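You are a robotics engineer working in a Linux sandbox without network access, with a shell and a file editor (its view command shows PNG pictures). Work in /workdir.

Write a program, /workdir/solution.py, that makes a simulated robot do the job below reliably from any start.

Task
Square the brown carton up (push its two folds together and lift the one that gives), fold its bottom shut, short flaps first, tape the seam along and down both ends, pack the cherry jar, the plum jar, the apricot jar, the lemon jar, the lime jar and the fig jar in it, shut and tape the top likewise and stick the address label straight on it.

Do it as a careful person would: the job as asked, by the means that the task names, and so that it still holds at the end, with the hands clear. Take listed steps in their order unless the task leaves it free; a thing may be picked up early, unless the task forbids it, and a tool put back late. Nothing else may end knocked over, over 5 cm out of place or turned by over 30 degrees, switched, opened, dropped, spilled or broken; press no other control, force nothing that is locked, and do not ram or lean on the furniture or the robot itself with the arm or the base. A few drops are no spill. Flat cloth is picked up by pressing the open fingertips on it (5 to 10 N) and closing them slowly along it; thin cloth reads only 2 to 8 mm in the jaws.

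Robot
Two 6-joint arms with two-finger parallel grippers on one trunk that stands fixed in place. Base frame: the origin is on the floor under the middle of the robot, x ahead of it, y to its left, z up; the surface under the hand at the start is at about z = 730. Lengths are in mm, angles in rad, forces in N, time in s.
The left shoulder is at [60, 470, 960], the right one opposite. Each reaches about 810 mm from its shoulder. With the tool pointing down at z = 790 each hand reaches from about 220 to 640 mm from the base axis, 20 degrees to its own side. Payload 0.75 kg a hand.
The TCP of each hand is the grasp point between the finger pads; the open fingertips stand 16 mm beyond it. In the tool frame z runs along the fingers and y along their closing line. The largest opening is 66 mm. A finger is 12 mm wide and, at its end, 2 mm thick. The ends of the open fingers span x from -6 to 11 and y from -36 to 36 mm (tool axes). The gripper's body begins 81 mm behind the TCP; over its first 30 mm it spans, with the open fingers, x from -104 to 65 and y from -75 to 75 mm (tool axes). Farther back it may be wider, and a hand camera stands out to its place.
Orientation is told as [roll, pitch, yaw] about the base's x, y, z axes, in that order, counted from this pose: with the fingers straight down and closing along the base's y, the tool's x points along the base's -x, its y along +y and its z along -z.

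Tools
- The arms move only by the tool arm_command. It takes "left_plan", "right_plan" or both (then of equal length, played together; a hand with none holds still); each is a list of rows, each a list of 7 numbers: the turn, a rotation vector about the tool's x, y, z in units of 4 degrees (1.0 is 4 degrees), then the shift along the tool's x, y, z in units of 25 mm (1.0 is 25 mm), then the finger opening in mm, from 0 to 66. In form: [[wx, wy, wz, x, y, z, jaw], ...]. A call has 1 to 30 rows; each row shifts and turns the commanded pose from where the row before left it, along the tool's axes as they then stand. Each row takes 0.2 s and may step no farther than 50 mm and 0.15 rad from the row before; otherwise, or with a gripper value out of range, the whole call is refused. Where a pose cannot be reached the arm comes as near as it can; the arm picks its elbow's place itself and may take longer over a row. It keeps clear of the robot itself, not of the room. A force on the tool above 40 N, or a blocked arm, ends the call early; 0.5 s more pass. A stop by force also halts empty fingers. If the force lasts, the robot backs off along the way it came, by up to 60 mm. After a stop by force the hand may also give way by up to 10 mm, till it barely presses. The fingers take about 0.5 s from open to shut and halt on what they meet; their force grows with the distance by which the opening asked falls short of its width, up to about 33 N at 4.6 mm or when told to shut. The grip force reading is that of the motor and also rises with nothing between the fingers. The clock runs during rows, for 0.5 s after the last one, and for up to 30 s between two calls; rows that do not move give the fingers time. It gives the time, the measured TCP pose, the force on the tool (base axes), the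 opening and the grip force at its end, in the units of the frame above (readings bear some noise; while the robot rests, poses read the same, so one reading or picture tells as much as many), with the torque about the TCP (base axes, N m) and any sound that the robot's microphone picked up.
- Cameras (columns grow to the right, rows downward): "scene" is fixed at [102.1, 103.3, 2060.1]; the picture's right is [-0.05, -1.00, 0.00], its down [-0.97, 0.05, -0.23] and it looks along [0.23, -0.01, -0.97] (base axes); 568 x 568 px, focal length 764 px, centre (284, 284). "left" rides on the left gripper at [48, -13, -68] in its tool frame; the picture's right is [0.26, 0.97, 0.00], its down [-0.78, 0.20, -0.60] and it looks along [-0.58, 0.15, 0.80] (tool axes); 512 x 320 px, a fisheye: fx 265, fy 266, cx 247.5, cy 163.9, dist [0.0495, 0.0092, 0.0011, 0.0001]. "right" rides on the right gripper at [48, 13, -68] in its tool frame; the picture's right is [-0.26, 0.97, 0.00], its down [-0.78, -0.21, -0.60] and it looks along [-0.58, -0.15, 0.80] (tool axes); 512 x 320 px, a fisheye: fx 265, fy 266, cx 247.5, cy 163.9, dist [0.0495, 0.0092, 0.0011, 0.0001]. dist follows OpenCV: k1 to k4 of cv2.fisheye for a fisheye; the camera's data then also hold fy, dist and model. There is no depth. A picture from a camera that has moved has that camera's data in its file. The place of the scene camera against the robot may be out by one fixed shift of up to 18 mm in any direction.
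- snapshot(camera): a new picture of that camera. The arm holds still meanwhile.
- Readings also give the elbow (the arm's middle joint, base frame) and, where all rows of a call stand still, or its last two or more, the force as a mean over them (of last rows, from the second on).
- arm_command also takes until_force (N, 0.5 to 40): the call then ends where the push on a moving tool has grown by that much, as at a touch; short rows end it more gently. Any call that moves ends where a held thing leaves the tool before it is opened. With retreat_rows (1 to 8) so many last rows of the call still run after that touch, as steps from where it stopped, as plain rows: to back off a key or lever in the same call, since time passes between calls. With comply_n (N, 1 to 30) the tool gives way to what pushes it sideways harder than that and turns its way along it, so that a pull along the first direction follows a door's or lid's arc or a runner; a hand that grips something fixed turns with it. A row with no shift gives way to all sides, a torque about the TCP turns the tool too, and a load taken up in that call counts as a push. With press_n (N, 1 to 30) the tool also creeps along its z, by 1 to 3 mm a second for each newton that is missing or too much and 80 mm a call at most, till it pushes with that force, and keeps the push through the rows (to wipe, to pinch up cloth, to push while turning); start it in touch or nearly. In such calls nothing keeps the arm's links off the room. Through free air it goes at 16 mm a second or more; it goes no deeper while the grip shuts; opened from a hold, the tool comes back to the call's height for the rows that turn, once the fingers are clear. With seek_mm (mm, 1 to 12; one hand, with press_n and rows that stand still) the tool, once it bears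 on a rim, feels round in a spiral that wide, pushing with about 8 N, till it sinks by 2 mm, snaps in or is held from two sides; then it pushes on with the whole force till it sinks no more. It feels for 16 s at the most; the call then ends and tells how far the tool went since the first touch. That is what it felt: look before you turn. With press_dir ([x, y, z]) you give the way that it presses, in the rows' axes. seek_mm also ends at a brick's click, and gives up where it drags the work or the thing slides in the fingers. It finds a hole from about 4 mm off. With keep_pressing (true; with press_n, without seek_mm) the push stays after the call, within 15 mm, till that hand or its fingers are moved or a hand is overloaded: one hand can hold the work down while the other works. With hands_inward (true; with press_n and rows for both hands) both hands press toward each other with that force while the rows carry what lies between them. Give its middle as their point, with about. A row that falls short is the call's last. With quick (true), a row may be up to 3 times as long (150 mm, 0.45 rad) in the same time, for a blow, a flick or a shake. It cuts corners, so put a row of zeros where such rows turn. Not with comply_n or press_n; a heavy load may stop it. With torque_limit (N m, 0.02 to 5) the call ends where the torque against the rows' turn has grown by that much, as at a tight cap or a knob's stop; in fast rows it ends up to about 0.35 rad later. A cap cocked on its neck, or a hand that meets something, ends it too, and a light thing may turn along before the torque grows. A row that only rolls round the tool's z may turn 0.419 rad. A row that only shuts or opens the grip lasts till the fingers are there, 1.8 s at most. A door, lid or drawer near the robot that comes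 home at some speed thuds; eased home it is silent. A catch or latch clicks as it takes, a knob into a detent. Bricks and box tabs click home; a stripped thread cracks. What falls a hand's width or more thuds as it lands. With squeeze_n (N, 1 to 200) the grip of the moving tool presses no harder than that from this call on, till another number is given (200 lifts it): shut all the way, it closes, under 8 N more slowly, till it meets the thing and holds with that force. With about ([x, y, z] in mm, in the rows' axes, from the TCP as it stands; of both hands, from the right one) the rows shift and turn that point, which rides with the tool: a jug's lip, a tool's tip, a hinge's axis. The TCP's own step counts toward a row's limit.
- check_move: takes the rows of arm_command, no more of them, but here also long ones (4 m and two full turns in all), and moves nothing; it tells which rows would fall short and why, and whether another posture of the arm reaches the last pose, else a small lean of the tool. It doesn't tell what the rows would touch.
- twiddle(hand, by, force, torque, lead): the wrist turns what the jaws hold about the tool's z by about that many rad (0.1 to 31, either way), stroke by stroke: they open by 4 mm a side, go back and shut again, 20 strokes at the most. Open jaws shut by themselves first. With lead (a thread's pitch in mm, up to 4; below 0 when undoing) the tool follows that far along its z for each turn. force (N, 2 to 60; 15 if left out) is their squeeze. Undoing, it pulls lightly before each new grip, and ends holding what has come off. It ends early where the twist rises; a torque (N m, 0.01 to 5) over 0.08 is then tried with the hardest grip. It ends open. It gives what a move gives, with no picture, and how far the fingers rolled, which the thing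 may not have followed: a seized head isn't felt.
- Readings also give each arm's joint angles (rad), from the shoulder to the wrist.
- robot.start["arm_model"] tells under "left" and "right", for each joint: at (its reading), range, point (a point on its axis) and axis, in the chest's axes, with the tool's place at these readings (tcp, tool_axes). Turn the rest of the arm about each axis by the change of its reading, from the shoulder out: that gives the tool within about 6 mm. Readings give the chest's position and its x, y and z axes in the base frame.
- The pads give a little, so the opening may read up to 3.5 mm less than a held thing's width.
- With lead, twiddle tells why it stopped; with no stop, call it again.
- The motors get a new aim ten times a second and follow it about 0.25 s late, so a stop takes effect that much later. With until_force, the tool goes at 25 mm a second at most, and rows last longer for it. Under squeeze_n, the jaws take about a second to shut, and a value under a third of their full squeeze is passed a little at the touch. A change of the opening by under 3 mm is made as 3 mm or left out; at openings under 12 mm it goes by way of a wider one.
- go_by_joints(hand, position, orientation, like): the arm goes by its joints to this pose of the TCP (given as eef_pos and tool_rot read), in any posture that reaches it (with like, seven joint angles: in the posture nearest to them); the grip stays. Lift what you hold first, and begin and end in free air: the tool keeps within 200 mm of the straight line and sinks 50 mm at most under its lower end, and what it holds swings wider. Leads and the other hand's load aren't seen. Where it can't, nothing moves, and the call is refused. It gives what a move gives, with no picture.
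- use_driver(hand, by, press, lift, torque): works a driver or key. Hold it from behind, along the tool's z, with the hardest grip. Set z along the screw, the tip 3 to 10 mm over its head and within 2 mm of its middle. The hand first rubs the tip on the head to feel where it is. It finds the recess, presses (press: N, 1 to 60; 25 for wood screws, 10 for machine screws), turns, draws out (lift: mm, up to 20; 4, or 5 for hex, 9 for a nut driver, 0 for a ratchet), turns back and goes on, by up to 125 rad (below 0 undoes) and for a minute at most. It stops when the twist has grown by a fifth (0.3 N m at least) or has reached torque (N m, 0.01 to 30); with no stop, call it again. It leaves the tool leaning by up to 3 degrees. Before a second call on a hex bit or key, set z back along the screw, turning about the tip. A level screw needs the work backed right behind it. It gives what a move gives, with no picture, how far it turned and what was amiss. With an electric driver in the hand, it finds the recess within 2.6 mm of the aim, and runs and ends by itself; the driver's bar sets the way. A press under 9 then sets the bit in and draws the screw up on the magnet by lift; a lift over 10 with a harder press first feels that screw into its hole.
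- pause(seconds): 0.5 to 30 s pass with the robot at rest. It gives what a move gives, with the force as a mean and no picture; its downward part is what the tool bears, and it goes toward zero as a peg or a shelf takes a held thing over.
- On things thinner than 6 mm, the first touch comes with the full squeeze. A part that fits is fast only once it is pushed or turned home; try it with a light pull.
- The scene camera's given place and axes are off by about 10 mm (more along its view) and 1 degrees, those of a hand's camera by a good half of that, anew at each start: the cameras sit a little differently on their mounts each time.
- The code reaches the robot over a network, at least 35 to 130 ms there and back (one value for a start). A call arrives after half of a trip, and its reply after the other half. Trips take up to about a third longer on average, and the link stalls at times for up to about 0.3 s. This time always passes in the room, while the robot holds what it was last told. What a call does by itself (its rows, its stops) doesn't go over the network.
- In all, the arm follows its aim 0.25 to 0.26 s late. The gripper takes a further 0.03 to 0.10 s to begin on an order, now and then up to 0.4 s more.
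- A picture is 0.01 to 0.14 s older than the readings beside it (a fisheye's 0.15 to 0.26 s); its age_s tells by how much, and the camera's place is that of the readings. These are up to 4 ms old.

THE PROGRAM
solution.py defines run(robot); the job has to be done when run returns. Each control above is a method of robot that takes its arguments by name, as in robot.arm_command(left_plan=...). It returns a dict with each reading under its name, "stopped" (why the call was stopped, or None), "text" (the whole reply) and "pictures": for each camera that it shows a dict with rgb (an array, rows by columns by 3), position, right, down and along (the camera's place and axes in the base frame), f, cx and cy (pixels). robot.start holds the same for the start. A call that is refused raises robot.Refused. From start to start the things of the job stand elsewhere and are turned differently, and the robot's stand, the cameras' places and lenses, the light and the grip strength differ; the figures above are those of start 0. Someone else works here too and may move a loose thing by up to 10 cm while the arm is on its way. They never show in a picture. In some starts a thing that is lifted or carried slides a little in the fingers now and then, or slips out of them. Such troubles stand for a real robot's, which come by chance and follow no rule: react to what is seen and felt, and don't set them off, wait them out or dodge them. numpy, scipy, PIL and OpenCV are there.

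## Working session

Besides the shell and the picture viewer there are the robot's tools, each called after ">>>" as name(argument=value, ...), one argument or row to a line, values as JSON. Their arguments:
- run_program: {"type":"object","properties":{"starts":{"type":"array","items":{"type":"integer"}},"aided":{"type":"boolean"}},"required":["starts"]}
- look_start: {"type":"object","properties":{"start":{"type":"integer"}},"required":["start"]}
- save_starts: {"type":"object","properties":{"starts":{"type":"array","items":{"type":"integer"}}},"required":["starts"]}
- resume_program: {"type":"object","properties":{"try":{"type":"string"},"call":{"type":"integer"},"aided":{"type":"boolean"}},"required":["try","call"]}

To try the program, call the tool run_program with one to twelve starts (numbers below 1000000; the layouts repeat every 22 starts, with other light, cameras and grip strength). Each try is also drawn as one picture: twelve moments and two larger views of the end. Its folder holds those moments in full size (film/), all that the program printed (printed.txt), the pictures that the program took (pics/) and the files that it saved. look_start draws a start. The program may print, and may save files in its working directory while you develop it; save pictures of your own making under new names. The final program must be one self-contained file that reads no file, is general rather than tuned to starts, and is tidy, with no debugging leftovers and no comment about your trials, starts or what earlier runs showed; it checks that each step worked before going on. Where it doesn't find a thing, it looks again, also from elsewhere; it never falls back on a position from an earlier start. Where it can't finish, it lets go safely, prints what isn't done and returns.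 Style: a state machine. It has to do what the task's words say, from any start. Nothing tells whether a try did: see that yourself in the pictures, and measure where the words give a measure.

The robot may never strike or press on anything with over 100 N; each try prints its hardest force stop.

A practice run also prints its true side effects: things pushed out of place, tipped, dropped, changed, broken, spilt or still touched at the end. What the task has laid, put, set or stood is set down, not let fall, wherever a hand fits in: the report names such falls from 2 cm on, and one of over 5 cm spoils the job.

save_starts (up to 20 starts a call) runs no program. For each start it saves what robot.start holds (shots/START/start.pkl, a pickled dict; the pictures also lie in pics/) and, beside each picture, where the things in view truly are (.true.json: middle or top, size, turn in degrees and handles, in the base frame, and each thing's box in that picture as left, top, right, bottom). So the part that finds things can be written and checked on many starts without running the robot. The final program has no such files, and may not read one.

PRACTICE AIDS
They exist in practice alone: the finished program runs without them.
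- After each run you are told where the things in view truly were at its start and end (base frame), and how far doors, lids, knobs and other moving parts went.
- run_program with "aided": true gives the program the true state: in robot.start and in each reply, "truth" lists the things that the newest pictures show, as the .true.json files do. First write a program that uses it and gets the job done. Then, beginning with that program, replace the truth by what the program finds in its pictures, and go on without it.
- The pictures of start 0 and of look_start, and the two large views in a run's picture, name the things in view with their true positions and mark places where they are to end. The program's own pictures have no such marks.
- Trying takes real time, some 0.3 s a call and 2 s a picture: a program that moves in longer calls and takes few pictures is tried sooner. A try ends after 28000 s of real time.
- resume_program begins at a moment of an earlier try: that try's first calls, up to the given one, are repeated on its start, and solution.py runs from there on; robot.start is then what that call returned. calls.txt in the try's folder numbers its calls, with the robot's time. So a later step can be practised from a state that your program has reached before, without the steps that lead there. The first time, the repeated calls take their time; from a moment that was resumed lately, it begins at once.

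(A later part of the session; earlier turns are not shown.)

```bash
cd /workdir; ls; wc -l src/*.py dev/*.py; ls runs | tail -5; ls runs/077_start0; cat runs/077_start0/printed.txt | tail -40
```

```text
__pycache__
dev
pics
runs
shots
solution.py
src
start0
v
   476 src/a_core.py
   183 src/b_jars.py
   149 src/c_travel.py
    57 src/d_carton.py
    38 src/e_gun.py
   606 src/f_job.py
    71 dev/box.py
    45 dev/calfit.py
     7 dev/crop.py
    23 dev/dbg.py
    45 dev/design.py
    39 dev/dry.py
    14 dev/dry_stubs.py
    20 dev/e1.py
    29 dev/e10.py
    16 dev/e11.py
    16 dev/e12.py
    31 dev/e13.py
    25 dev/e14.py
    15 dev/e15.py
    13 dev/e16.py
    22 dev/e17.py
    17 dev/e18.py
    26 dev/e19.py
    19 dev/e2.py
    30 dev/e20.py
    33 dev/e21.py
    25 dev/e22.py
    16 dev/e23.py
    21 dev/e24.py
    22 dev/e25.py
    23 dev/e26.py
    19 dev/e3.py
    11 dev/e4.py
    18 dev/e5.py
    18 dev/e6.py
    16 dev/e7.py
     6 dev/e8.py
    24 dev/e9.py
    24 dev/env.py
    10 dev/f1.py
    26 dev/f2.py
    14 dev/fric.py
    29 dev/gun.py
   129 dev/harness.py
    21 dev/layouts.py
   179 dev/lib.py
    12 dev/mk.py
    27 dev/q1.py
     6 dev/q2.py
    25 dev/s1.py
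    22 dev/s2.py
    15 dev/s3.py
    14 dev/s4.py
    11 dev/s5.py
    12 dev/s6.py
     9 dev/s7.py
    17 dev/s8.py
    10 dev/s9.py
    36 dev/scan.py
    15 dev/sheet.py
    15 dev/stiff.py
     5 dev/t_a.py
    15 dev/t_cal.py
    11 dev/t_cal2.py
    15 dev/t_fing.py
    22 dev/t_flip.py
     8 dev/t_gun.py
    11 dev/t_gun2.py
    21 dev/t_lids.py
    21 dev/t_mod.py
    49 dev/t_pack.py
    13 dev/t_plan.py
    25 dev/tools.py
    15 dev/x1.py
    16 dev/x2.py
    18 dev/x3.py
    18 dev/x4.py
     4 dev/x5.py
    22 dev/x6.py
     8 dev/x7.py
  3279 total
073_start0
074_start0
075_start0
076_start0
077_start0
calls.txt
film
film.png
p_333_scene.pkl
p_340_right.pkl
p_342_scene.pkl
p_343_scene.pkl
pics
printed.txt
solution.py
  [595] look S[383,92,12,0,0,1,0,0] t[0.0,0.01,843.37]
draw_near @333
TROUBLE the cherry jar is not to be seen [1441, 1053, 1014, 982]
  [605] at S[382,92,12,0,0,1,0,0] t[0.0,0.01,843.28]
```

```bash
cd /workdir; cat src/a_core.py
```

```text
"""Set up a flat carton, tape its bottom, pack six jars, tape its top and label it.

Lengths are in mm and in the base frame; poses are 4 x 4 matrices.
"""
import math
from functools import cached_property

import cv2
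import numpy as np
from scipy.optimize import least_squares

# ---------------------------------------------------------------- geometry

TABLE = 730.0
X, Y, Z = np.eye(3)
DOWN = np.diag([-1.0, 1.0, -1.0])
SIDE = {'left': 1.0, 'right': -1.0}
NO_PUSH = np.zeros(3)


def vec(*values):
    return np.array(values, float)


def unit(v):
    return np.asarray(v, float) / np.linalg.norm(v)


def cross(a, b):
    return vec(a[1] * b[2] - a[2] * b[1], a[2] * b[0] - a[0] * b[2], a[0] * b[1] - a[1] * b[0])


def sin(deg):
    return math.sin(math.radians(deg))


def cos(deg):
    return math.cos(math.radians(deg))


def wrap(deg, period=360.0):
    return (deg + period / 2) % period - period / 2


def heading(v):
    return math.degrees(math.atan2(v[1], v[0]))


def level(deg):
    return vec(cos(deg), sin(deg), 0)


def spin(w):
    """The rotation matrix of a rotation vector."""
    return cv2.Rodrigues(np.array(w, float))[0]


def turn(axis, deg):
    return spin(unit(axis) * math.radians(deg))


def rotvec(R):
    w = vec(R[2, 1] - R[1, 2], R[0, 2] - R[2, 0], R[1, 0] - R[0, 1]) / 2
    s, c = np.linalg.norm(w), (np.trace(R) - 1) / 2
    if s < 1e-6:
        return w if c > 0 else cv2.Rodrigues(np.array(R))[0].ravel()
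    return w * math.atan2(s, c) / s


def pose(p, R=np.eye(3)):
    T = np.eye(4)
    T[:3, :3], T[:3, 3] = R, p
    return T


def inv(T):
    return pose(-T[:3, :3].T @ T[:3, 3], T[:3, :3].T)


def apply(T, p):
    return np.asarray(p, float) @ T[:3, :3].T + T[:3, 3]


def shifted(T, d):
    return pose(T[:3, 3] + d, T[:3, :3])


def backed(T, mm):
    """The tool pose drawn back along its fingers."""
    return shifted(T, -mm * T[:3, 2])


def about(p, axis, deg):
    R = turn(axis, deg)
    return pose(np.asarray(p) - R @ p, R)


def aim(z, y):
    """Tool axes with the fingers along z, closing as nearly as may be along y."""
    z = unit(z)
    y = unit(np.asarray(y, float) - z * np.dot(y, z))
    return np.column_stack([cross(y, z), y, z])


def leaning(d, deg):
    """The direction that leans from straight down toward the level direction d."""
    return unit(d) * sin(deg) - Z * cos(deg)


def tip(p, R):
    """The tool pose that has its fingertips at p."""
    return pose(np.asarray(p, float) - 16 * R[:, 2], R)


def blend(A, B, t):
    return pose(A[:3, 3] + t * (B[:3, 3] - A[:3, 3]), A[:3, :3] @ spin(t * rotvec(A[:3, :3].T @ B[:3, :3])))


def apart(A, B):
    """Distance and angle (degrees) between two poses."""
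    return np.linalg.norm(A[:3, 3] - B[:3, 3]), math.degrees(np.linalg.norm(rotvec(A[:3, :3].T @ B[:3, :3])))


def steps(A, B, mm, deg):
    distance, angle = apart(A, B)
    return max(1, math.ceil(max(distance / mm, angle / deg) - 1e-6))


def between(A, B, n):
    return [blend(A, B, (i + 1) / n) for i in range(n)]


class Trouble(Exception):
    """A step did not work out."""


# ---------------------------------------------------------------- kinematics

RANGE = np.array([[-3.054, 3.054], [-1.815, 1.221], [0.035, 3.106], [-3.054, 3.054], [-1.832, 2.199], [-3.054, 3.054]])
UPPER_ARM, FOREARM, HAND, ELBOW_BEND = 305.94, 300.0, 200.0, 0.1974
PLAY = np.radians([0.22, 1.05, 0.52, 0.17, 0.26, 0.24])  # friction lets a joint trail its aim by this much
SAG = np.radians([0, 0.3, 0.1, 0, 0, 0])
STIFFNESS = vec(200, 185, 400, 65, 250, 30)  # N m / rad


def shoulder(side):
    return vec(60, 470 * SIDE[side], 960)


def roll_z(a):
    c, s = math.cos(a), math.sin(a)
    return np.array([[c, -s, 0], [s, c, 0], [0, 0, 1]])


def pitch_y(a):
    c, s = math.cos(a), math.sin(a)
    return np.array([[c, 0, s], [0, 1, 0], [-s, 0, c]])


def chain(side, q):
    """The tool pose, and a point and the direction of each joint's axis."""
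    s, base = -SIDE[side], shoulder(side)
    waist = roll_z(s * q[0])
    elbow = base + waist @ pitch_y(q[1] + ELBOW_BEND)[:, 2] * UPPER_ARM
    fore = waist @ pitch_y(q[1] + q[2]) @ roll_z(s * q[3])
    wrist = elbow + fore[:, 2] * FOREARM
    R = fore @ pitch_y(q[4]) @ roll_z(s * q[5])
    axes = [s * Z, waist[:, 1], waist[:, 1], s * fore[:, 2], fore[:, 1], s * R[:, 2]]
    return pose(wrist + R[:, 2] * HAND, R), np.array([base, base, elbow, wrist, wrist, wrist]), np.array(axes)


def forward(side, q):
    return chain(side, q)[0]


def jacobian(side, q):
    """How the TCP shifts (m) and turns with each joint."""
    T, points, axes = chain(side, q)
    return np.vstack([np.cross(axes, T[:3, 3] - points).T / 1000, axes.T])


def postures(side, T):
    """The two sets of joint angles that give the pose; none if it is too far."""
    s = -SIDE[side]
    w = T[:3, 3] - HAND * T[:3, 2] - shoulder(side)
    d = np.linalg.norm(w)
    if not 20 < d < UPPER_ARM + FOREARM - 0.01:
        return []
    waist = math.atan2(w[1], w[0])
    lift = math.atan2(math.hypot(w[0], w[1]), w[2]) - math.acos((UPPER_ARM ** 2 + d ** 2 - FOREARM ** 2) / (2 * UPPER_ARM * d))
    bend = math.pi - math.acos((UPPER_ARM ** 2 + FOREARM ** 2 - d ** 2) / (2 * UPPER_ARM * FOREARM))
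    M = (roll_z(waist) @ pitch_y(lift + bend)).T @ T[:3, :3]
    return [vec(s * waist, lift - ELBOW_BEND, bend + ELBOW_BEND, s * math.atan2(k * M[1, 2], k * M[0, 2]),
                k * math.acos(min(1, max(-1, M[2, 2]))), s * math.atan2(k * M[2, 1], -k * M[2, 0])) for k in (1, -1)]


def nearest_posture(side, T, q):
    options = postures(side, T)
    for option in options:
        option[[3, 5]] += 2 * math.pi * np.round((q - option)[[3, 5]] / (2 * math.pi))
    return min(options, key=lambda option: np.abs(option - q).sum(), default=None)


def wrist_bend(a, b):
    """On the step between two postures: the least bend of the wrist, and how much the hand swings about it."""
    first, last = (q[4] * vec(math.cos(q[3]), math.sin(q[3])) for q in (a, b))
    swing = last - first
    return np.linalg.norm(first + swing * np.clip(-first @ swing / (swing @ swing + 1e-12), 0, 1)), np.linalg.norm(swing)


def hasty(a, b):
    """Whether the step between two postures is too long for one row; a nearly straight wrist needs very short ones."""
    bend, swing = wrist_bend(a, b)
    return np.abs(a - b).max() > 0.3 or bend < 0.13 and swing > 0.015


def margin(side, q):
    """Room (rad) to the joints' ends and, in like measure, before the left elbow swings out to the room's wall."""
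    if q is None:
        return -1.0
    outward = -math.sin(q[0]) * math.sin(q[1] + ELBOW_BEND) * UPPER_ARM if side == 'left' and q[0] > 0 else 0
    return min(np.min(q - RANGE[:, 0]), np.min(RANGE[:, 1] - q), (60 - outward) / 100)


# ---------------------------------------------------------------- pictures

def _mount(position, right, down):
    z = unit(cross(right, down))
    return pose(position, aim(z, down))


MOUNT = {'left': _mount([47.6, -12.6, -67.3], [0.26, 0.97, 0], [-0.78, 0.2, -0.6]),
         'right': _mount([47.6, 12.6, -68.9], [-0.26, 0.97, 0], [-0.78, -0.21, -0.6])}


def viewpoint(side, target, direction, distance, right):
    """The tool pose from which the hand's camera looks at the target."""
    z = unit(direction)
    return pose(np.asarray(target) - distance * z, aim(z, cross(z, right))) @ inv(MOUNT[side])


class Picture:
    def __init__(self, camera, data):
        self.camera, self.rgb = camera, np.ascontiguousarray(data['rgb'], np.uint8)
        self.fisheye = data.get('model') == 'fisheye'
        self.T = self.told = pose(data['position'], aim(data['along'], data['down']))
        self.focal, self.centre = vec(data['f'], data.get('fy', data['f'])), vec(data['cx'], data['cy'])
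        self.dist = np.asarray(data.get('dist', [0] * 4), float)

    def bend(self, angle):
        k, a2 = self.dist, angle * angle
        return angle * (1 + a2 * (k[0] + a2 * (k[1] + a2 * (k[2] + a2 * k[3]))))

    def project(self, points, T=None):
        T = self.T if T is None else T
        p = (np.asarray(points, float) - T[:3, 3]) @ T[:3, :3]
        if not self.fisheye:
            return self.centre + self.focal * p[..., :2] / np.maximum(p[..., 2:], 1.0)
        r = np.maximum(np.hypot(p[..., 0], p[..., 1]), 1e-9)
        return self.centre + self.focal * p[..., :2] * (self.bend(np.arctan2(r, p[..., 2])) / r)[..., None]

    def ray(self, pixels):
        m = (np.asarray(pixels, float) - self.centre) / self.focal
        depth = np.ones(m.shape[:-1])
        if self.fisheye:
            r = np.maximum(np.hypot(m[..., 0], m[..., 1]), 1e-9)
            angle = r
            for _ in range(8):
                angle = angle * r / self.bend(angle)
            m, depth = m * (np.sin(angle) / r)[..., None], np.cos(angle)
        d = np.concatenate([m, depth[..., None]], -1)
        return d / np.linalg.norm(d, axis=-1, keepdims=True) @ self.T[:3, :3].T

    def on_level(self, pixels, z):
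        d, origin = self.ray(pixels), self.T[:3, 3]
        return origin + d * ((z - origin[2]) / d[..., 2])[..., None]

    def shows(self, pixels, border=2):
        return np.all((pixels >= border) & (pixels <= np.array(self.rgb.shape[1::-1]) - 1 - border), axis=-1)

    def sample(self, pixels, image=None):
        """The picture's values at a two-dimensional array of pixel places."""
        pixels = pixels.astype(np.float32)
        return cv2.remap(self.rgb if image is None else image, pixels[..., 0], pixels[..., 1], cv2.INTER_LINEAR,
                         borderMode=cv2.BORDER_REPLICATE)


# ---------------------------------------------------------------- the arms

class Arm:
    """What is known of one arm. Its angles are the true ones: the readings plus an offset."""

    def __init__(self, side, reading):
        self.side, self.offset, self.mount = side, np.zeros(6), np.eye(4)
        self.jaw, self.bearing = reading[side + '_finger_gap'], np.zeros(3)
        self.read(reading)
        self.restart()

    def read(self, reading):
        roll, pitch, yaw = reading[self.side + '_tool_rot']
        self.told = pose(reading[self.side + '_eef_pos'], roll_z(yaw) @ pitch_y(pitch) @ spin(X * roll) @ DOWN)
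        self.angles = np.delete(reading[self.side + '_joint angles'], 2)
        self.gap, self.force = reading[self.side + '_finger_gap'], vec(*reading[self.side + '_force'])

    def restart(self):
        """Take the present pose as the commanded one."""
        self.sent, self.goal = self.told, self.q
        self.way, self.trim, self.push = np.zeros(6), np.zeros(6), np.zeros(3)

    @property
    def q(self):
        return self.angles + self.offset

    @property
    def at(self):
        return self.corrected(self.told, self.angles)

    @property
    def aimed(self):
        return forward(self.side, self.goal)

    def corrected(self, told, angles):
        return told @ inv(forward(self.side, angles)) @ forward(self.side, angles + self.offset)

    def follow_wrist(self):
        """A wrist that came near straight may have gone on bent the other way."""
        if np.abs(self.goal - self.q).max() > 1.5:
            self.goal, self.trim = nearest_posture(self.side, self.aimed, self.q), np.zeros(6)

    def note_way(self, change):
        self.way = np.clip(self.way + change / np.maximum(0.004, PLAY / 4), -1, 1)

    def command_for(self, q, push):
        """The pose to send so that the joints come to q and the tool's bearing point pushes with that force."""
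        self.note_way(q - self.goal)
        self.goal = q
        lever = forward(self.side, q)[:3, :3] @ self.bearing / 1000
        strain = jacobian(self.side, q).T @ np.append(push, cross(lever, push)) / STIFFNESS
        return forward(self.side, q - self.offset + self.trim + PLAY * self.way - SAG + strain)


class Rig:
    """Moves the two arms to true poses, and takes pictures with true camera places."""

    def __init__(self, robot):
        self.robot, self.reading = robot, robot.start
        self.arms = {side: Arm(side, robot.start) for side in SIDE}
        self.scene_shift = np.eye(4)
        self.heard, self.still = set(), True

    def __getitem__(self, side):
        return self.arms[side]

    def call(self, name, **arguments):
        try:
            self.reading = getattr(self.robot, name)(**arguments)
        except self.robot.Refused as refusal:
            raise Trouble(f'{name} was refused: {refusal}') from refusal
        self.still = name == 'pause' or self.still and name == 'snapshot'
        if 'left_eef_pos' in self.reading:
            for arm in self.arms.values():
                arm.read(self.reading)
        self.heard |= {sound for sound in ('rip', 'snap', 'thud') for line in self.reading['text'].split('\n')
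                       if line.startswith('heard') and sound in line}
        return self.reading

    def picture(self, camera):
        if not self.still and camera != 'scene':
            self.call('pause', seconds=0.5)
        picture = Picture(camera, self.call('snapshot', camera=camera)['pictures'][camera])
        picture.angles = None if camera == 'scene' else self[camera].angles
        picture.hand = None if camera == 'scene' else self[camera].told
        self.place(picture)
        return picture

    def place(self, picture):
        if picture.camera == 'scene':
            picture.T = picture.told @ self.scene_shift
        else:
            arm = self[picture.camera]
            picture.T = forward(arm.side, picture.angles + arm.offset) @ MOUNT[arm.side] @ arm.mount

    def move(self, mm=40.0, deg=7.0, jaw=None, push=None, hold=0, **paths):
        """Take one hand or both in straight lines through poses, at mm and deg a row at the most."""
        paths = {side: [path] if isinstance(path, np.ndarray) else list(path) for side, path in paths.items()}
        legs = max(map(len, paths.values()))
        poses = {side: [self[side].aimed] for side in paths}
        for leg in range(legs):
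            ends = {side: path[min(leg, len(path) - 1)] for side, path in paths.items()}
            n = max(steps(poses[side][-1], ends[side], mm, deg) for side in paths)
            for side in paths:
                poses[side] += between(poses[side][-1], ends[side], n)
        tracks, row = {side: [self[side].goal] for side in paths}, 1
        while row < len(poses[side]):
            ahead = {side: nearest_posture(side, poses[side][row], tracks[side][-1]) for side in paths}
            for side, q in ahead.items():
                if q is None or margin(side, q - self[side].offset) < 0.02:
                    raise Trouble(f'the {side} hand cannot reach {np.round(poses[side][row][:3, 3])}')
            if any(hasty(tracks[side][-1], q) and steps(*poses[side][row - 1:row + 1], 1, 0.3) > 1 for side, q in ahead.items()):
                for P in poses.values():
                    P.insert(row, blend(P[row - 1], P[row], 0.5))
                continue
            tracks, row = {side: tracks[side] + [q] for side, q in ahead.items()}, row + 1
        self.play({side: track[1:] for side, track in tracks.items()}, jaw, push, hold)

    def play(self, tracks, jaw=None, push=None, hold=0):
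        """Send equally long lists of postures; the push changes evenly on the way."""
        poses = {side: [self[side].sent] for side in tracks}
        pushes = {side: (self[side].push, self.pick(push, side, self[side].push)) for side in tracks}
        count = len(next(iter(tracks.values())))
        for i in range(count):
            ends = {side: self[side].command_for(tracks[side][i], old + (new - old) * (i + 1) / count)
                    for side, (old, new) in pushes.items()}
            n = max(steps(poses[side][-1], ends[side], 49, 8.5) for side in tracks)
            for side in tracks:
                poses[side] += between(poses[side][-1], ends[side], n)
        rows = {}
        for side, P in poses.items():
            arm = self[side]
            arm.sent, arm.push, arm.jaw = P[-1], pushes[side][1], self.pick(jaw, side, arm.jaw)
            shifts = [inv(A) @ B for A, B in zip(P, P[1:])] + [np.eye(4)] * hold
            rows[side] = [[*(np.degrees(rotvec(D[:3, :3])) / 4).tolist(), *(D[:3, 3] / 25).tolist(), float(arm.jaw)] for D in shifts]
        for first in range(0, len(next(iter(rows.values()))), 30):
            reply = self.call('arm_command', **{side + '_plan': plan[first:first + 30] for side, plan in rows.items()})
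            if reply['stopped'] or 'short by' in reply['text']:
                for side in tracks:
                    self[side].restart()
                raise Trouble(f"a move was cut short: {reply['stopped'] or 'out of reach'}")
        for side in tracks:
            self[side].follow_wrist()

    @staticmethod
    def pick(value, side, default):
        value = value.get(side) if isinstance(value, dict) else value
        return default if value is None else value

    def grip(self, side, jaw, hold=0):
        self.play({side: [self[side].goal]}, jaw, None, hold)

    def settle(self, *sides, within=1.5):
        """In free air, trim the commands till the hands are where they are meant to be."""
        for _ in range(3):
            off = [side for side in sides if apart(self[side].at, self[side].aimed)[0] > within]
            if not off:
                return
            for side in off:
                arm = self[side]
                wanted, now = arm.aimed, arm.at
                miss = np.append((wanted - now)[:3, 3] / 1000, rotvec(wanted[:3, :3] @ now[:3, :3].T))
                error = np.clip(np.linalg.lstsq(jacobian(side, arm.goal), miss, rcond=0.03)[0], -0.05, 0.05)
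                error[np.abs(error) < 0.0015] = 0
                arm.trim = arm.trim + error
                arm.way = np.where(error == 0, arm.way, np.sign(error))
            self.play({side: [self[side].goal] for side in off})

    def touch_down(self, *sides, reach=7):
        """Creep on downward, in steps, till each hand sinks no more. Gives how far below its present aim each one rests."""
        start, met = {side: self[side].aimed[2, 3] for side in sides}, {}
        for _ in range(reach):
            before = {side: self[side].at[2, 3] for side in sides if side not in met}
            self.move(**{side: shifted(self[side].aimed, -3 * Z) for side in before}, hold=1)
            for side, height in before.items():
                now = self[side].at[2, 3]
                if height - now < 1.2 and now - self[side].aimed[2, 3] > 2:
                    met[side] = start[side] - now
            if len(met) == len(sides):
                return [met[side] for side in sides]
        raise Trouble('nothing was felt under the hand')

    def go_by_joints(self, side, q):
        arm = self[side]
        T = forward(side, q - arm.offset)
        R = T[:3, :3] @ DOWN
        self.call('go_by_joints', hand=side, position=T[:3, 3].tolist(), like=np.insert(q - arm.offset, 2, 0).tolist(),
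                  orientation=[math.atan2(R[2, 1], R[2, 2]), -math.asin(np.clip(R[2, 0], -1, 1)), math.atan2(R[1, 0], R[0, 0])])
        arm.restart()
```

```bash
cd /workdir; cat src/b_jars.py src/c_travel.py
```

```text
# ---------------------------------------------------------------- finding the jars

JARS = ('cherry', 'plum', 'apricot', 'lemon', 'lime', 'fig')
LID_COLOURS = {'cherry': (0.72, 0.13, 0.16), 'plum': (0.40, 0.20, 0.55), 'apricot': (0.95, 0.48, 0.14),
               'lemon': (0.92, 0.78, 0.16), 'lime': (0.30, 0.58, 0.20), 'fig': (0.40, 0.25, 0.19)}
JAR_RADIUS, LID_RADIUS, JAR_HEIGHT = 24.0, 23.0, 46.0
LID_LEVEL = TABLE + JAR_HEIGHT


def balanced(picture):
    """The picture with the table's colour made 1, 1, 1."""
    if not hasattr(picture, 'white'):
        rgb = picture.rgb[::4, ::4].reshape(-1, 3).astype(float) + 1
        pale = rgb[rgb.min(1) > 0.72 * rgb.max(1)]
        pale = pale if len(pale) > 100 else rgb
        picture.white = np.median(pale[pale.sum(1) >= np.percentile(pale.sum(1), 70)], axis=0)
    return (picture.rgb / picture.white).astype(np.float32)


def plan_view(picture, low, high, z, step):
    """The picture as it lies on a level: its colours, where it shows anything, and the points."""
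    xs, ys = np.meshgrid(np.arange(low[0], high[0], step), np.arange(low[1], high[1], step), indexing='ij')
    points = np.stack([xs, ys, np.full(xs.shape, z)], -1)
    pixels = picture.project(points)
    sight = points - picture.T[:3, 3]
    steep = -sight[..., 2] > 0.42 * np.linalg.norm(sight, axis=-1)
    return picture.sample(pixels, balanced(picture)), picture.shows(pixels) & steep, points


def lid_candidates(picture, low, high, z):
    """Places where an even, coloured disc of a lid's size stands out from all that is round it."""
    step = 2.0
    colours, shown, points = plan_view(picture, low, high, z, step)
    image = np.log(cv2.GaussianBlur(colours, (0, 0), 0.8) + 0.08)
    disc = cv2.circle(np.zeros((19, 19), np.float32), (9, 9), 9, 1.0, -1)
    disc /= disc.sum()
    mean = cv2.filter2D(image, -1, disc)
    spread = np.sqrt(np.maximum(cv2.filter2D(image * image, -1, disc) - mean * mean, 0).sum(-1))
    contrast = [np.linalg.norm(np.roll(image, np.round(14 * level(a)[:2]).astype(int), (0, 1)) - mean, axis=-1)
                for a in range(0, 360, 20)]
    score = np.percentile(contrast, 15, axis=0) / (spread + 0.04) * shown * (np.ptp(mean, axis=-1) > 0.06)
    peaks = (score == cv2.dilate(score, np.ones((15, 15), np.uint8))) & (score > 1.0)
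    return points[peaks][np.argsort(-score[peaks])[:14]]


def trace_lid(picture, centre):
    """Fit the lid's rim near a guess. Gives its middle and its colour, or None."""
    image = balanced(picture)
    angles = np.radians(np.arange(0, 360, 9))
    ways = np.stack([np.cos(angles), np.sin(angles), 0 * angles], -1)
    terms = np.stack([np.cos(angles), np.sin(angles), 1 + 0 * angles, np.cos(2 * angles), np.sin(2 * angles)], -1)
    radii = np.arange(12, 34, 0.5)
    for _ in range(3):
        pixels = picture.project(centre + ways[:, None] * radii[:, None])
        profile = picture.sample(pixels, image)
        colour = np.median(profile[:, :6].reshape(-1, 3), axis=0)
        change = np.linalg.norm(profile - colour, axis=-1) / np.linalg.norm(colour)
        slope = cv2.GaussianBlur(np.gradient(change, axis=1), (7, 1), 1.0)
        onset = radii[np.argmax(slope / (0.12 + change) * np.exp(-0.5 * ((radii - LID_RADIUS) / 7) ** 2), axis=1), None]
        slope = np.where(np.abs(radii - onset - 1) <= 3, slope, 0)
        peak = np.maximum(slope - 0.6 * slope.max(1, keepdims=True), 1e-9)
        rim = peak @ radii / peak.sum(1)
        seen = picture.shows(pixels[:, 24]) & (slope.max(1) > 0.006)
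        weight = seen.astype(float)
        for _ in range(6):
            normal = terms.T * weight @ terms + np.diag([0.01, 0.01, 0.01, 3, 3])
            fit = np.linalg.solve(normal, terms.T * weight @ rim)
            miss = rim - terms @ fit
            weight = seen / (1 + (miss / 0.8) ** 2)
        centre = centre + vec(fit[0], fit[1], 0)
    if np.mean(seen & (np.abs(miss) < 1.3)) > 0.72 and 19.5 < fit[2] < 26.5 and np.hypot(*fit[:2]) < 2:
        return centre, colour
    return None


def lid_name(colour):
    """The jar whose lid has this colour, in any light and under any glare; None if there is none."""
    misses = {}
    for name, paint in LID_COLOURS.items():
        parts = np.column_stack([paint, np.ones(3)])
        light, glare = np.linalg.lstsq(parts, colour, rcond=None)[0]
        light, glare = np.clip(light, 0.3, 1.5), np.clip(glare, -0.08, 0.4)
        misses[name] = np.linalg.norm(parts @ (light, glare) - colour) / np.ptp(colour) + 0.1 * abs(math.log(light))
    name = min(misses, key=misses.get)
    return name if misses[name] < 0.3 and np.ptp(colour) > 0.05 else None


def find_lids(picture, low=(170, -380), high=(760, 480), z=LID_LEVEL):
    """The lids that a picture shows, as (name, middle)."""
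    found = []
    for guess in lid_candidates(picture, low, high, z):
        lid = trace_lid(picture, guess)
        if lid and lid_name(lid[1]) and all(np.linalg.norm(lid[0] - other) > 20 for _, other in found):
            found.append((lid_name(lid[1]), lid[0]))
    return found


def bare_spots(picture):
    """Places on the table, at the level of a lid, where the picture shows room for a jar."""
    colours, shown, points = plan_view(picture, (190, -350), (700, 430), TABLE, 5.0)
    bare = shown & (colours.min(2) > 0.5) & (np.ptp(colours, axis=2) < 0.14)
    room = cv2.distanceTransform(np.pad(bare, 1).astype(np.uint8), cv2.DIST_L2, 5)[1:-1, 1:-1] * 5
    return points[::3, ::3][room[::3, ::3] > 44] + JAR_HEIGHT * Z


# ---------------------------------------------------------------- calibration

JOINT_DOUBT = np.radians([1.5, 0.5, 0.7, 4.0, 0.7, 5.0])
MOUNT_DOUBT = vec(5, 5, 12, 0.008, 0.008, 0.008)
SCENE_DOUBT = vec(14, 14, 24, 0.016, 0.016, 0.016)
FINGER_CORNERS = {'left': np.array([[8, -35, 16], [8, 32.5, 16]]), 'right': np.array([[8, -32.5, 16], [8, 35, 16]])}


def finger_corners(pictures):
    """The pixels of the open fingers' far corners. The fingers are what stays dark in all of a hand's pictures."""
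    light = np.max([balanced(picture).max(2) for picture in pictures], axis=0)
    light = cv2.resize(cv2.GaussianBlur(light, (0, 0), 0.7), None, fx=4, fy=4, interpolation=cv2.INTER_LINEAR)
    dark = cv2.morphologyEx((light < 0.6 * np.median(light[:600, 700:1300])).astype(np.uint8), cv2.MORPH_OPEN, np.ones((3, 3)))
    _, parts = cv2.connectedComponents(dark)
    corners = []
    for root, outward in ((parts[720:, 40:360], vec(0.6, -0.8)), (parts[720:, 1680:2000], vec(-0.6, -0.8))):
        if not root.any():
            raise Trouble('the fingers do not show in the hand camera')
        pixels = (np.argwhere(parts == np.bincount(root[root > 0]).argmax())[:, ::-1] + 0.5) / 4 - 0.5
        reach = pixels @ outward
        corners.append(pixels[reach > reach.max() - 1.5].mean(0))
    return np.array(corners)


def adjust(rig, sightings, corners, jars, noise):
    """Fit the joints' offsets, the cameras' mounts and the jars' places to (picture, jar, pixel) sightings."""
    names = list(jars)
    pictures = list(dict.fromkeys(picture for picture, _, _ in sightings))
    doubt = np.concatenate([JOINT_DOUBT, MOUNT_DOUBT] * 2 + [SCENE_DOUBT, np.full(2 * len(names), 60.0)])

    def misses(x):
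        v = x * doubt
        for arm, part in zip(rig.arms.values(), v[:24].reshape(2, 12)):
            arm.offset, arm.mount = part[:6], pose(part[6:9], spin(part[9:]))
        rig.scene_shift = pose(v[24:27], spin(v[27:30]))
        for picture in pictures:
            rig.place(picture)
        places = {name: jars[name] + (*shift, 0) for name, shift in zip(names, v[30:].reshape(-1, 2))}
        miss = [picture.project(places[name]) - pixel for picture, name, pixel in sightings]
        for picture, pixels in corners:
            side = picture.camera
            miss += list((picture.project(FINGER_CORNERS[side], MOUNT[side] @ rig[side].mount) - pixels) / 5)
        return np.array(miss), places

    def residuals(x, scale):
        miss = misses(x)[0] / scale
        size = np.linalg.norm(miss, axis=1, keepdims=True) + 1e-9
        return np.concatenate([(miss * np.sqrt(4 * np.log1p(size ** 2 / 4)) / size).ravel(), x])

    x = np.zeros(len(doubt))
    for scale in (8 * noise, 3 * noise, noise):
        x = least_squares(residuals, x, args=(scale,), max_nfev=15, ftol=1e-4).x
    miss, places = misses(x)
    return places, np.linalg.norm(miss, axis=1)


def calibrate(rig, pictures):
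    """Learn the errors of both arms and of all cameras from the lids in many pictures. Gives the jars' places."""
    seen = [(picture, name, middle) for picture in pictures for name, middle in find_lids(picture)]
    jars = {name: np.median([middle for _, other, middle in seen if other == name], axis=0)
            for name in JARS if sum(other == name for _, other, _ in seen) >= 2}
    if len(jars) < 4:
        raise Trouble('too few jars in view to calibrate the arms')
    by_hand = [[picture for picture in pictures if picture.camera == side] for side in SIDE]
    corners = [(views[0], finger_corners(views)) for views in by_hand]
    jars, _ = adjust(rig, [(p, name, p.project(middle)) for p, name, middle in seen if name in jars], corners, jars, 1.0)
    for picture in pictures:
        rig.place(picture)
    lids = [(picture, name, trace_lid(picture, jars[name])) for picture in pictures for name in jars]
    sightings = [(picture, name, picture.project(lid[0])) for picture, name, lid in lids if lid]
    jars, miss = adjust(rig, sightings, corners, jars, 0.6)
    for side in SIDE:
        if sum(m < 1.5 and picture.camera == side for m, (picture, _, _) in zip(miss, sightings)) < 10:
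            raise Trouble(f'too few sightings to calibrate the {side} arm')
    rig.miss = miss
    return jars


# ---------------------------------------------------------------- travel through free air

PARK = vec(0.55, -0.35, 1.93, 0, 1.56, 0)
# Balls that cover a hand: x, y, z in tool axes, and the radius.
HAND_BALLS = np.array([[2, -34, 8, 9], [2, 34, 8, 9], [-6, -42, -35, 20], [-6, 42, -35, 20], [-8, -58, -92, 22], [-8, 58, -92, 22],
                       [-8, 0, -105, 36], [47, 0, -84, 22], [-80, 0, -100, 30], [0, 0, -155, 45], [0, 0, -205, 45]], float)


class Block:
    """A box-shaped obstacle: its pose and its half sizes."""

    def __init__(self, T, half):
        self.into, self.half = inv(T), np.asarray(half, float)

    def distance(self, points):
        out = np.abs(apply(self.into, points)) - self.half
        return np.linalg.norm(np.maximum(out, 0), axis=-1) + np.minimum(out.max(-1), 0)


ROOM = [Block(pose([500, 0, 640]), [900, 900, 140]),  # the table and the low things on it
        Block(pose([0, 0, 740]), [172, 900, 98]),  # the robot's stand
        Block(pose([790, 350, 800], turn(Y, 35)), [70, 330, 250])]  # the leaflet


def arm_balls(side, q, load=()):
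    T, joints, _ = chain(side, q)
    balls = np.vstack([HAND_BALLS, *load])
    forearm = np.linspace(joints[2], joints[3], 4, endpoint=False)
    return np.vstack([apply(T, balls[:, :3]), forearm]), np.append(balls[:, 3], [42] * 4)


def other(side):
    return 'right' if side == 'left' else 'left'


class Traveller(Rig):
    """A rig that finds its own way between the places where it works."""

    def __init__(self, robot):
        super().__init__(robot)
        self.blocks, self.loads = {}, {side: () for side in SIDE}

    def clearance(self, side, q, beside=None):
        points, radii = arm_balls(side, q, self.loads[side])
        room = min(np.min(block.distance(points) - radii) for block in [*ROOM, *self.blocks.values()])
        theirs, sizes = arm_balls(other(side), self[other(side)].goal if beside is None else beside, self.loads[other(side)])
        return min(room, np.min(np.linalg.norm(points[:, None] - theirs, axis=-1) - radii[:, None] - sizes))

    def ease(self, side, q, path):
        """The least margin from the joints' ends, a straight wrist and the furniture on the way from posture q through the poses."""
        worst = 0.35
        for A, B in zip(path[:1] + path, path):
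            for T in between(A, B, steps(A, B, 40, 8)):
                last, q = q, nearest_posture(side, T, q)
                if q is None:
                    return -1.0
                points, radii = arm_balls(side, q, self.loads[side])
                room = min(np.min(block.distance(points) - radii) for block in ROOM[1:])
                worst = min(worst, margin(side, q - self[side].offset), 2 * wrist_bend(last, q)[0] - 0.1, 0.1 + room / 100)
        return worst

    def can(self, side, paths, least=0.25):
        return any(self.ease(side, q, path) > least for path in paths for q in postures(side, path[0])[:1])

    def entry(self, side, paths):
        """Of equally good paths, the one that the arm follows best, and the posture in which to begin it."""
        options = []
        for path in paths:
            for q in postures(side, path[0]):
                room = self.ease(side, q, path)
                if room > 0.04:
                    flipped = q[4] < 0.15
                    options.append((room * 8 - np.abs(q - PARK)[3:].sum() / 3 - 2 * flipped, q, path))
        if not options:
            raise Trouble(f'the {side} hand has no way to work at {np.round(paths[0][0][:3, 3])}')
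        return max(options, key=lambda option: option[0])[1:]

    def raised(self, side, q, height):
        """Postures that have the tool of posture q higher up."""
        T = forward(side, q)
        options = [nearest_posture(side, shifted(T, (max(height - T[2, 3], 0)) * Z + toward), q)
                   for toward in (0 * Z, 70 * unit((shoulder(side) - T[:3, 3]) * (1, 1, 0)))]
        return [option for option in options if margin(side, option) > 0.08 and option[4] * q[4] > 0][:1]

    def route(self, side, q):
        start = self[side].goal
        routes = [[q]]
        for height in (940, 1040, 1120):
            up, down = self.raised(side, start, height), self.raised(side, q, height)
            routes += [down + [q], up + [q], up + down + [q], up + [PARK] + down + [q]]
        floor = min(20, self.clearance(side, start) - 2, self.clearance(side, q) - 2)

        def cost(stops):
            legs = list(zip([start] + stops, stops))
            room = min(self.clearance(side, p) for a, b in legs for p in np.linspace(a, b, 11))
            return max(floor - room, 0) + sum(np.max(np.abs(b - a) * (2, 2, 2, 1, 1, 1)) + 0.1 for a, b in legs)

        return min(routes, key=cost)

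    def track(self, side, stops):
        """The postures, row by row, on the way through the stops."""
        track, pace = [self[side].goal], 0.65 if len(self.loads[side]) else 1.0
        for q in stops:
            n = max(steps(forward(side, track[-1]), forward(side, q), 42 * pace, 7.5 * pace), math.ceil(np.abs(q - track[-1]).max() / 0.2))
            track += list(np.linspace(track[-1], q, n + 1)[1:])
        return track[1:]

    def follow(self, side, stops, jaw):
        """Go through the stops. Rows cannot take the wrist through straight, so there it goes by its joints."""
        start, ahead = self[side].goal, []
        for stop in stops:
            if start[4] * stop[4] < 0:
                straight, bend = start + (stop - start) * start[4] / (start[4] - stop[4]), np.eye(6)[4] * np.sign(stop[4])
                self.play({side: self.track(side, ahead + [straight - 0.3 * bend])}, jaw, NO_PUSH)
                self.go_by_joints(side, straight + 0.3 * bend)
                ahead = []
            start, ahead = stop, ahead + [stop]
        self.play({side: self.track(side, ahead)}, jaw, NO_PUSH)

    def travel(self, jaw=None, **goals):
        """Bring one hand or both to postures, keeping clear of the room and of each other."""
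        if len(goals) == 2 and all(q[4] * self[side].goal[4] > 0 for side, q in goals.items()):
            tracks = {side: self.track(side, self.route(side, q)) for side, q in goals.items()}
            n = max(map(len, tracks.values()))
            tracks = {side: track + track[-1:] * (n - len(track)) for side, track in tracks.items()}
            apiece = min(self.clearance(side, q, PARK) for side in tracks for q in tracks[side])
            if min(self.clearance('left', a, b) for a, b in zip(tracks['left'], tracks['right'])) > min(15, apiece - 1):
                return self.play(tracks, jaw, NO_PUSH)
        for side, q in goals.items():
            self.follow(side, self.route(side, q), jaw)

    def begin(self, jaw=None, **choices):
        """Travel to the first pose of the best of each hand's paths. Gives the paths that were chosen."""
        chosen = {side: self.entry(side, paths) for side, paths in choices.items()}
        self.travel(jaw, **{side: q for side, (q, _) in chosen.items()})
        self.settle(*chosen)
        return [path for _, path in chosen.values()]

    def park(self, *sides):
        sides = [side for side in sides or SIDE if np.abs(self[side].goal - PARK).max() > 0.05]
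        if sides:
            self.travel(**{side: PARK for side in sides})


def either_roll(path):
    """A path, and the same with the fingers changing places."""
    return [list(path), [T @ pose(0 * Z, turn(Z, 180)) for T in path]]
```

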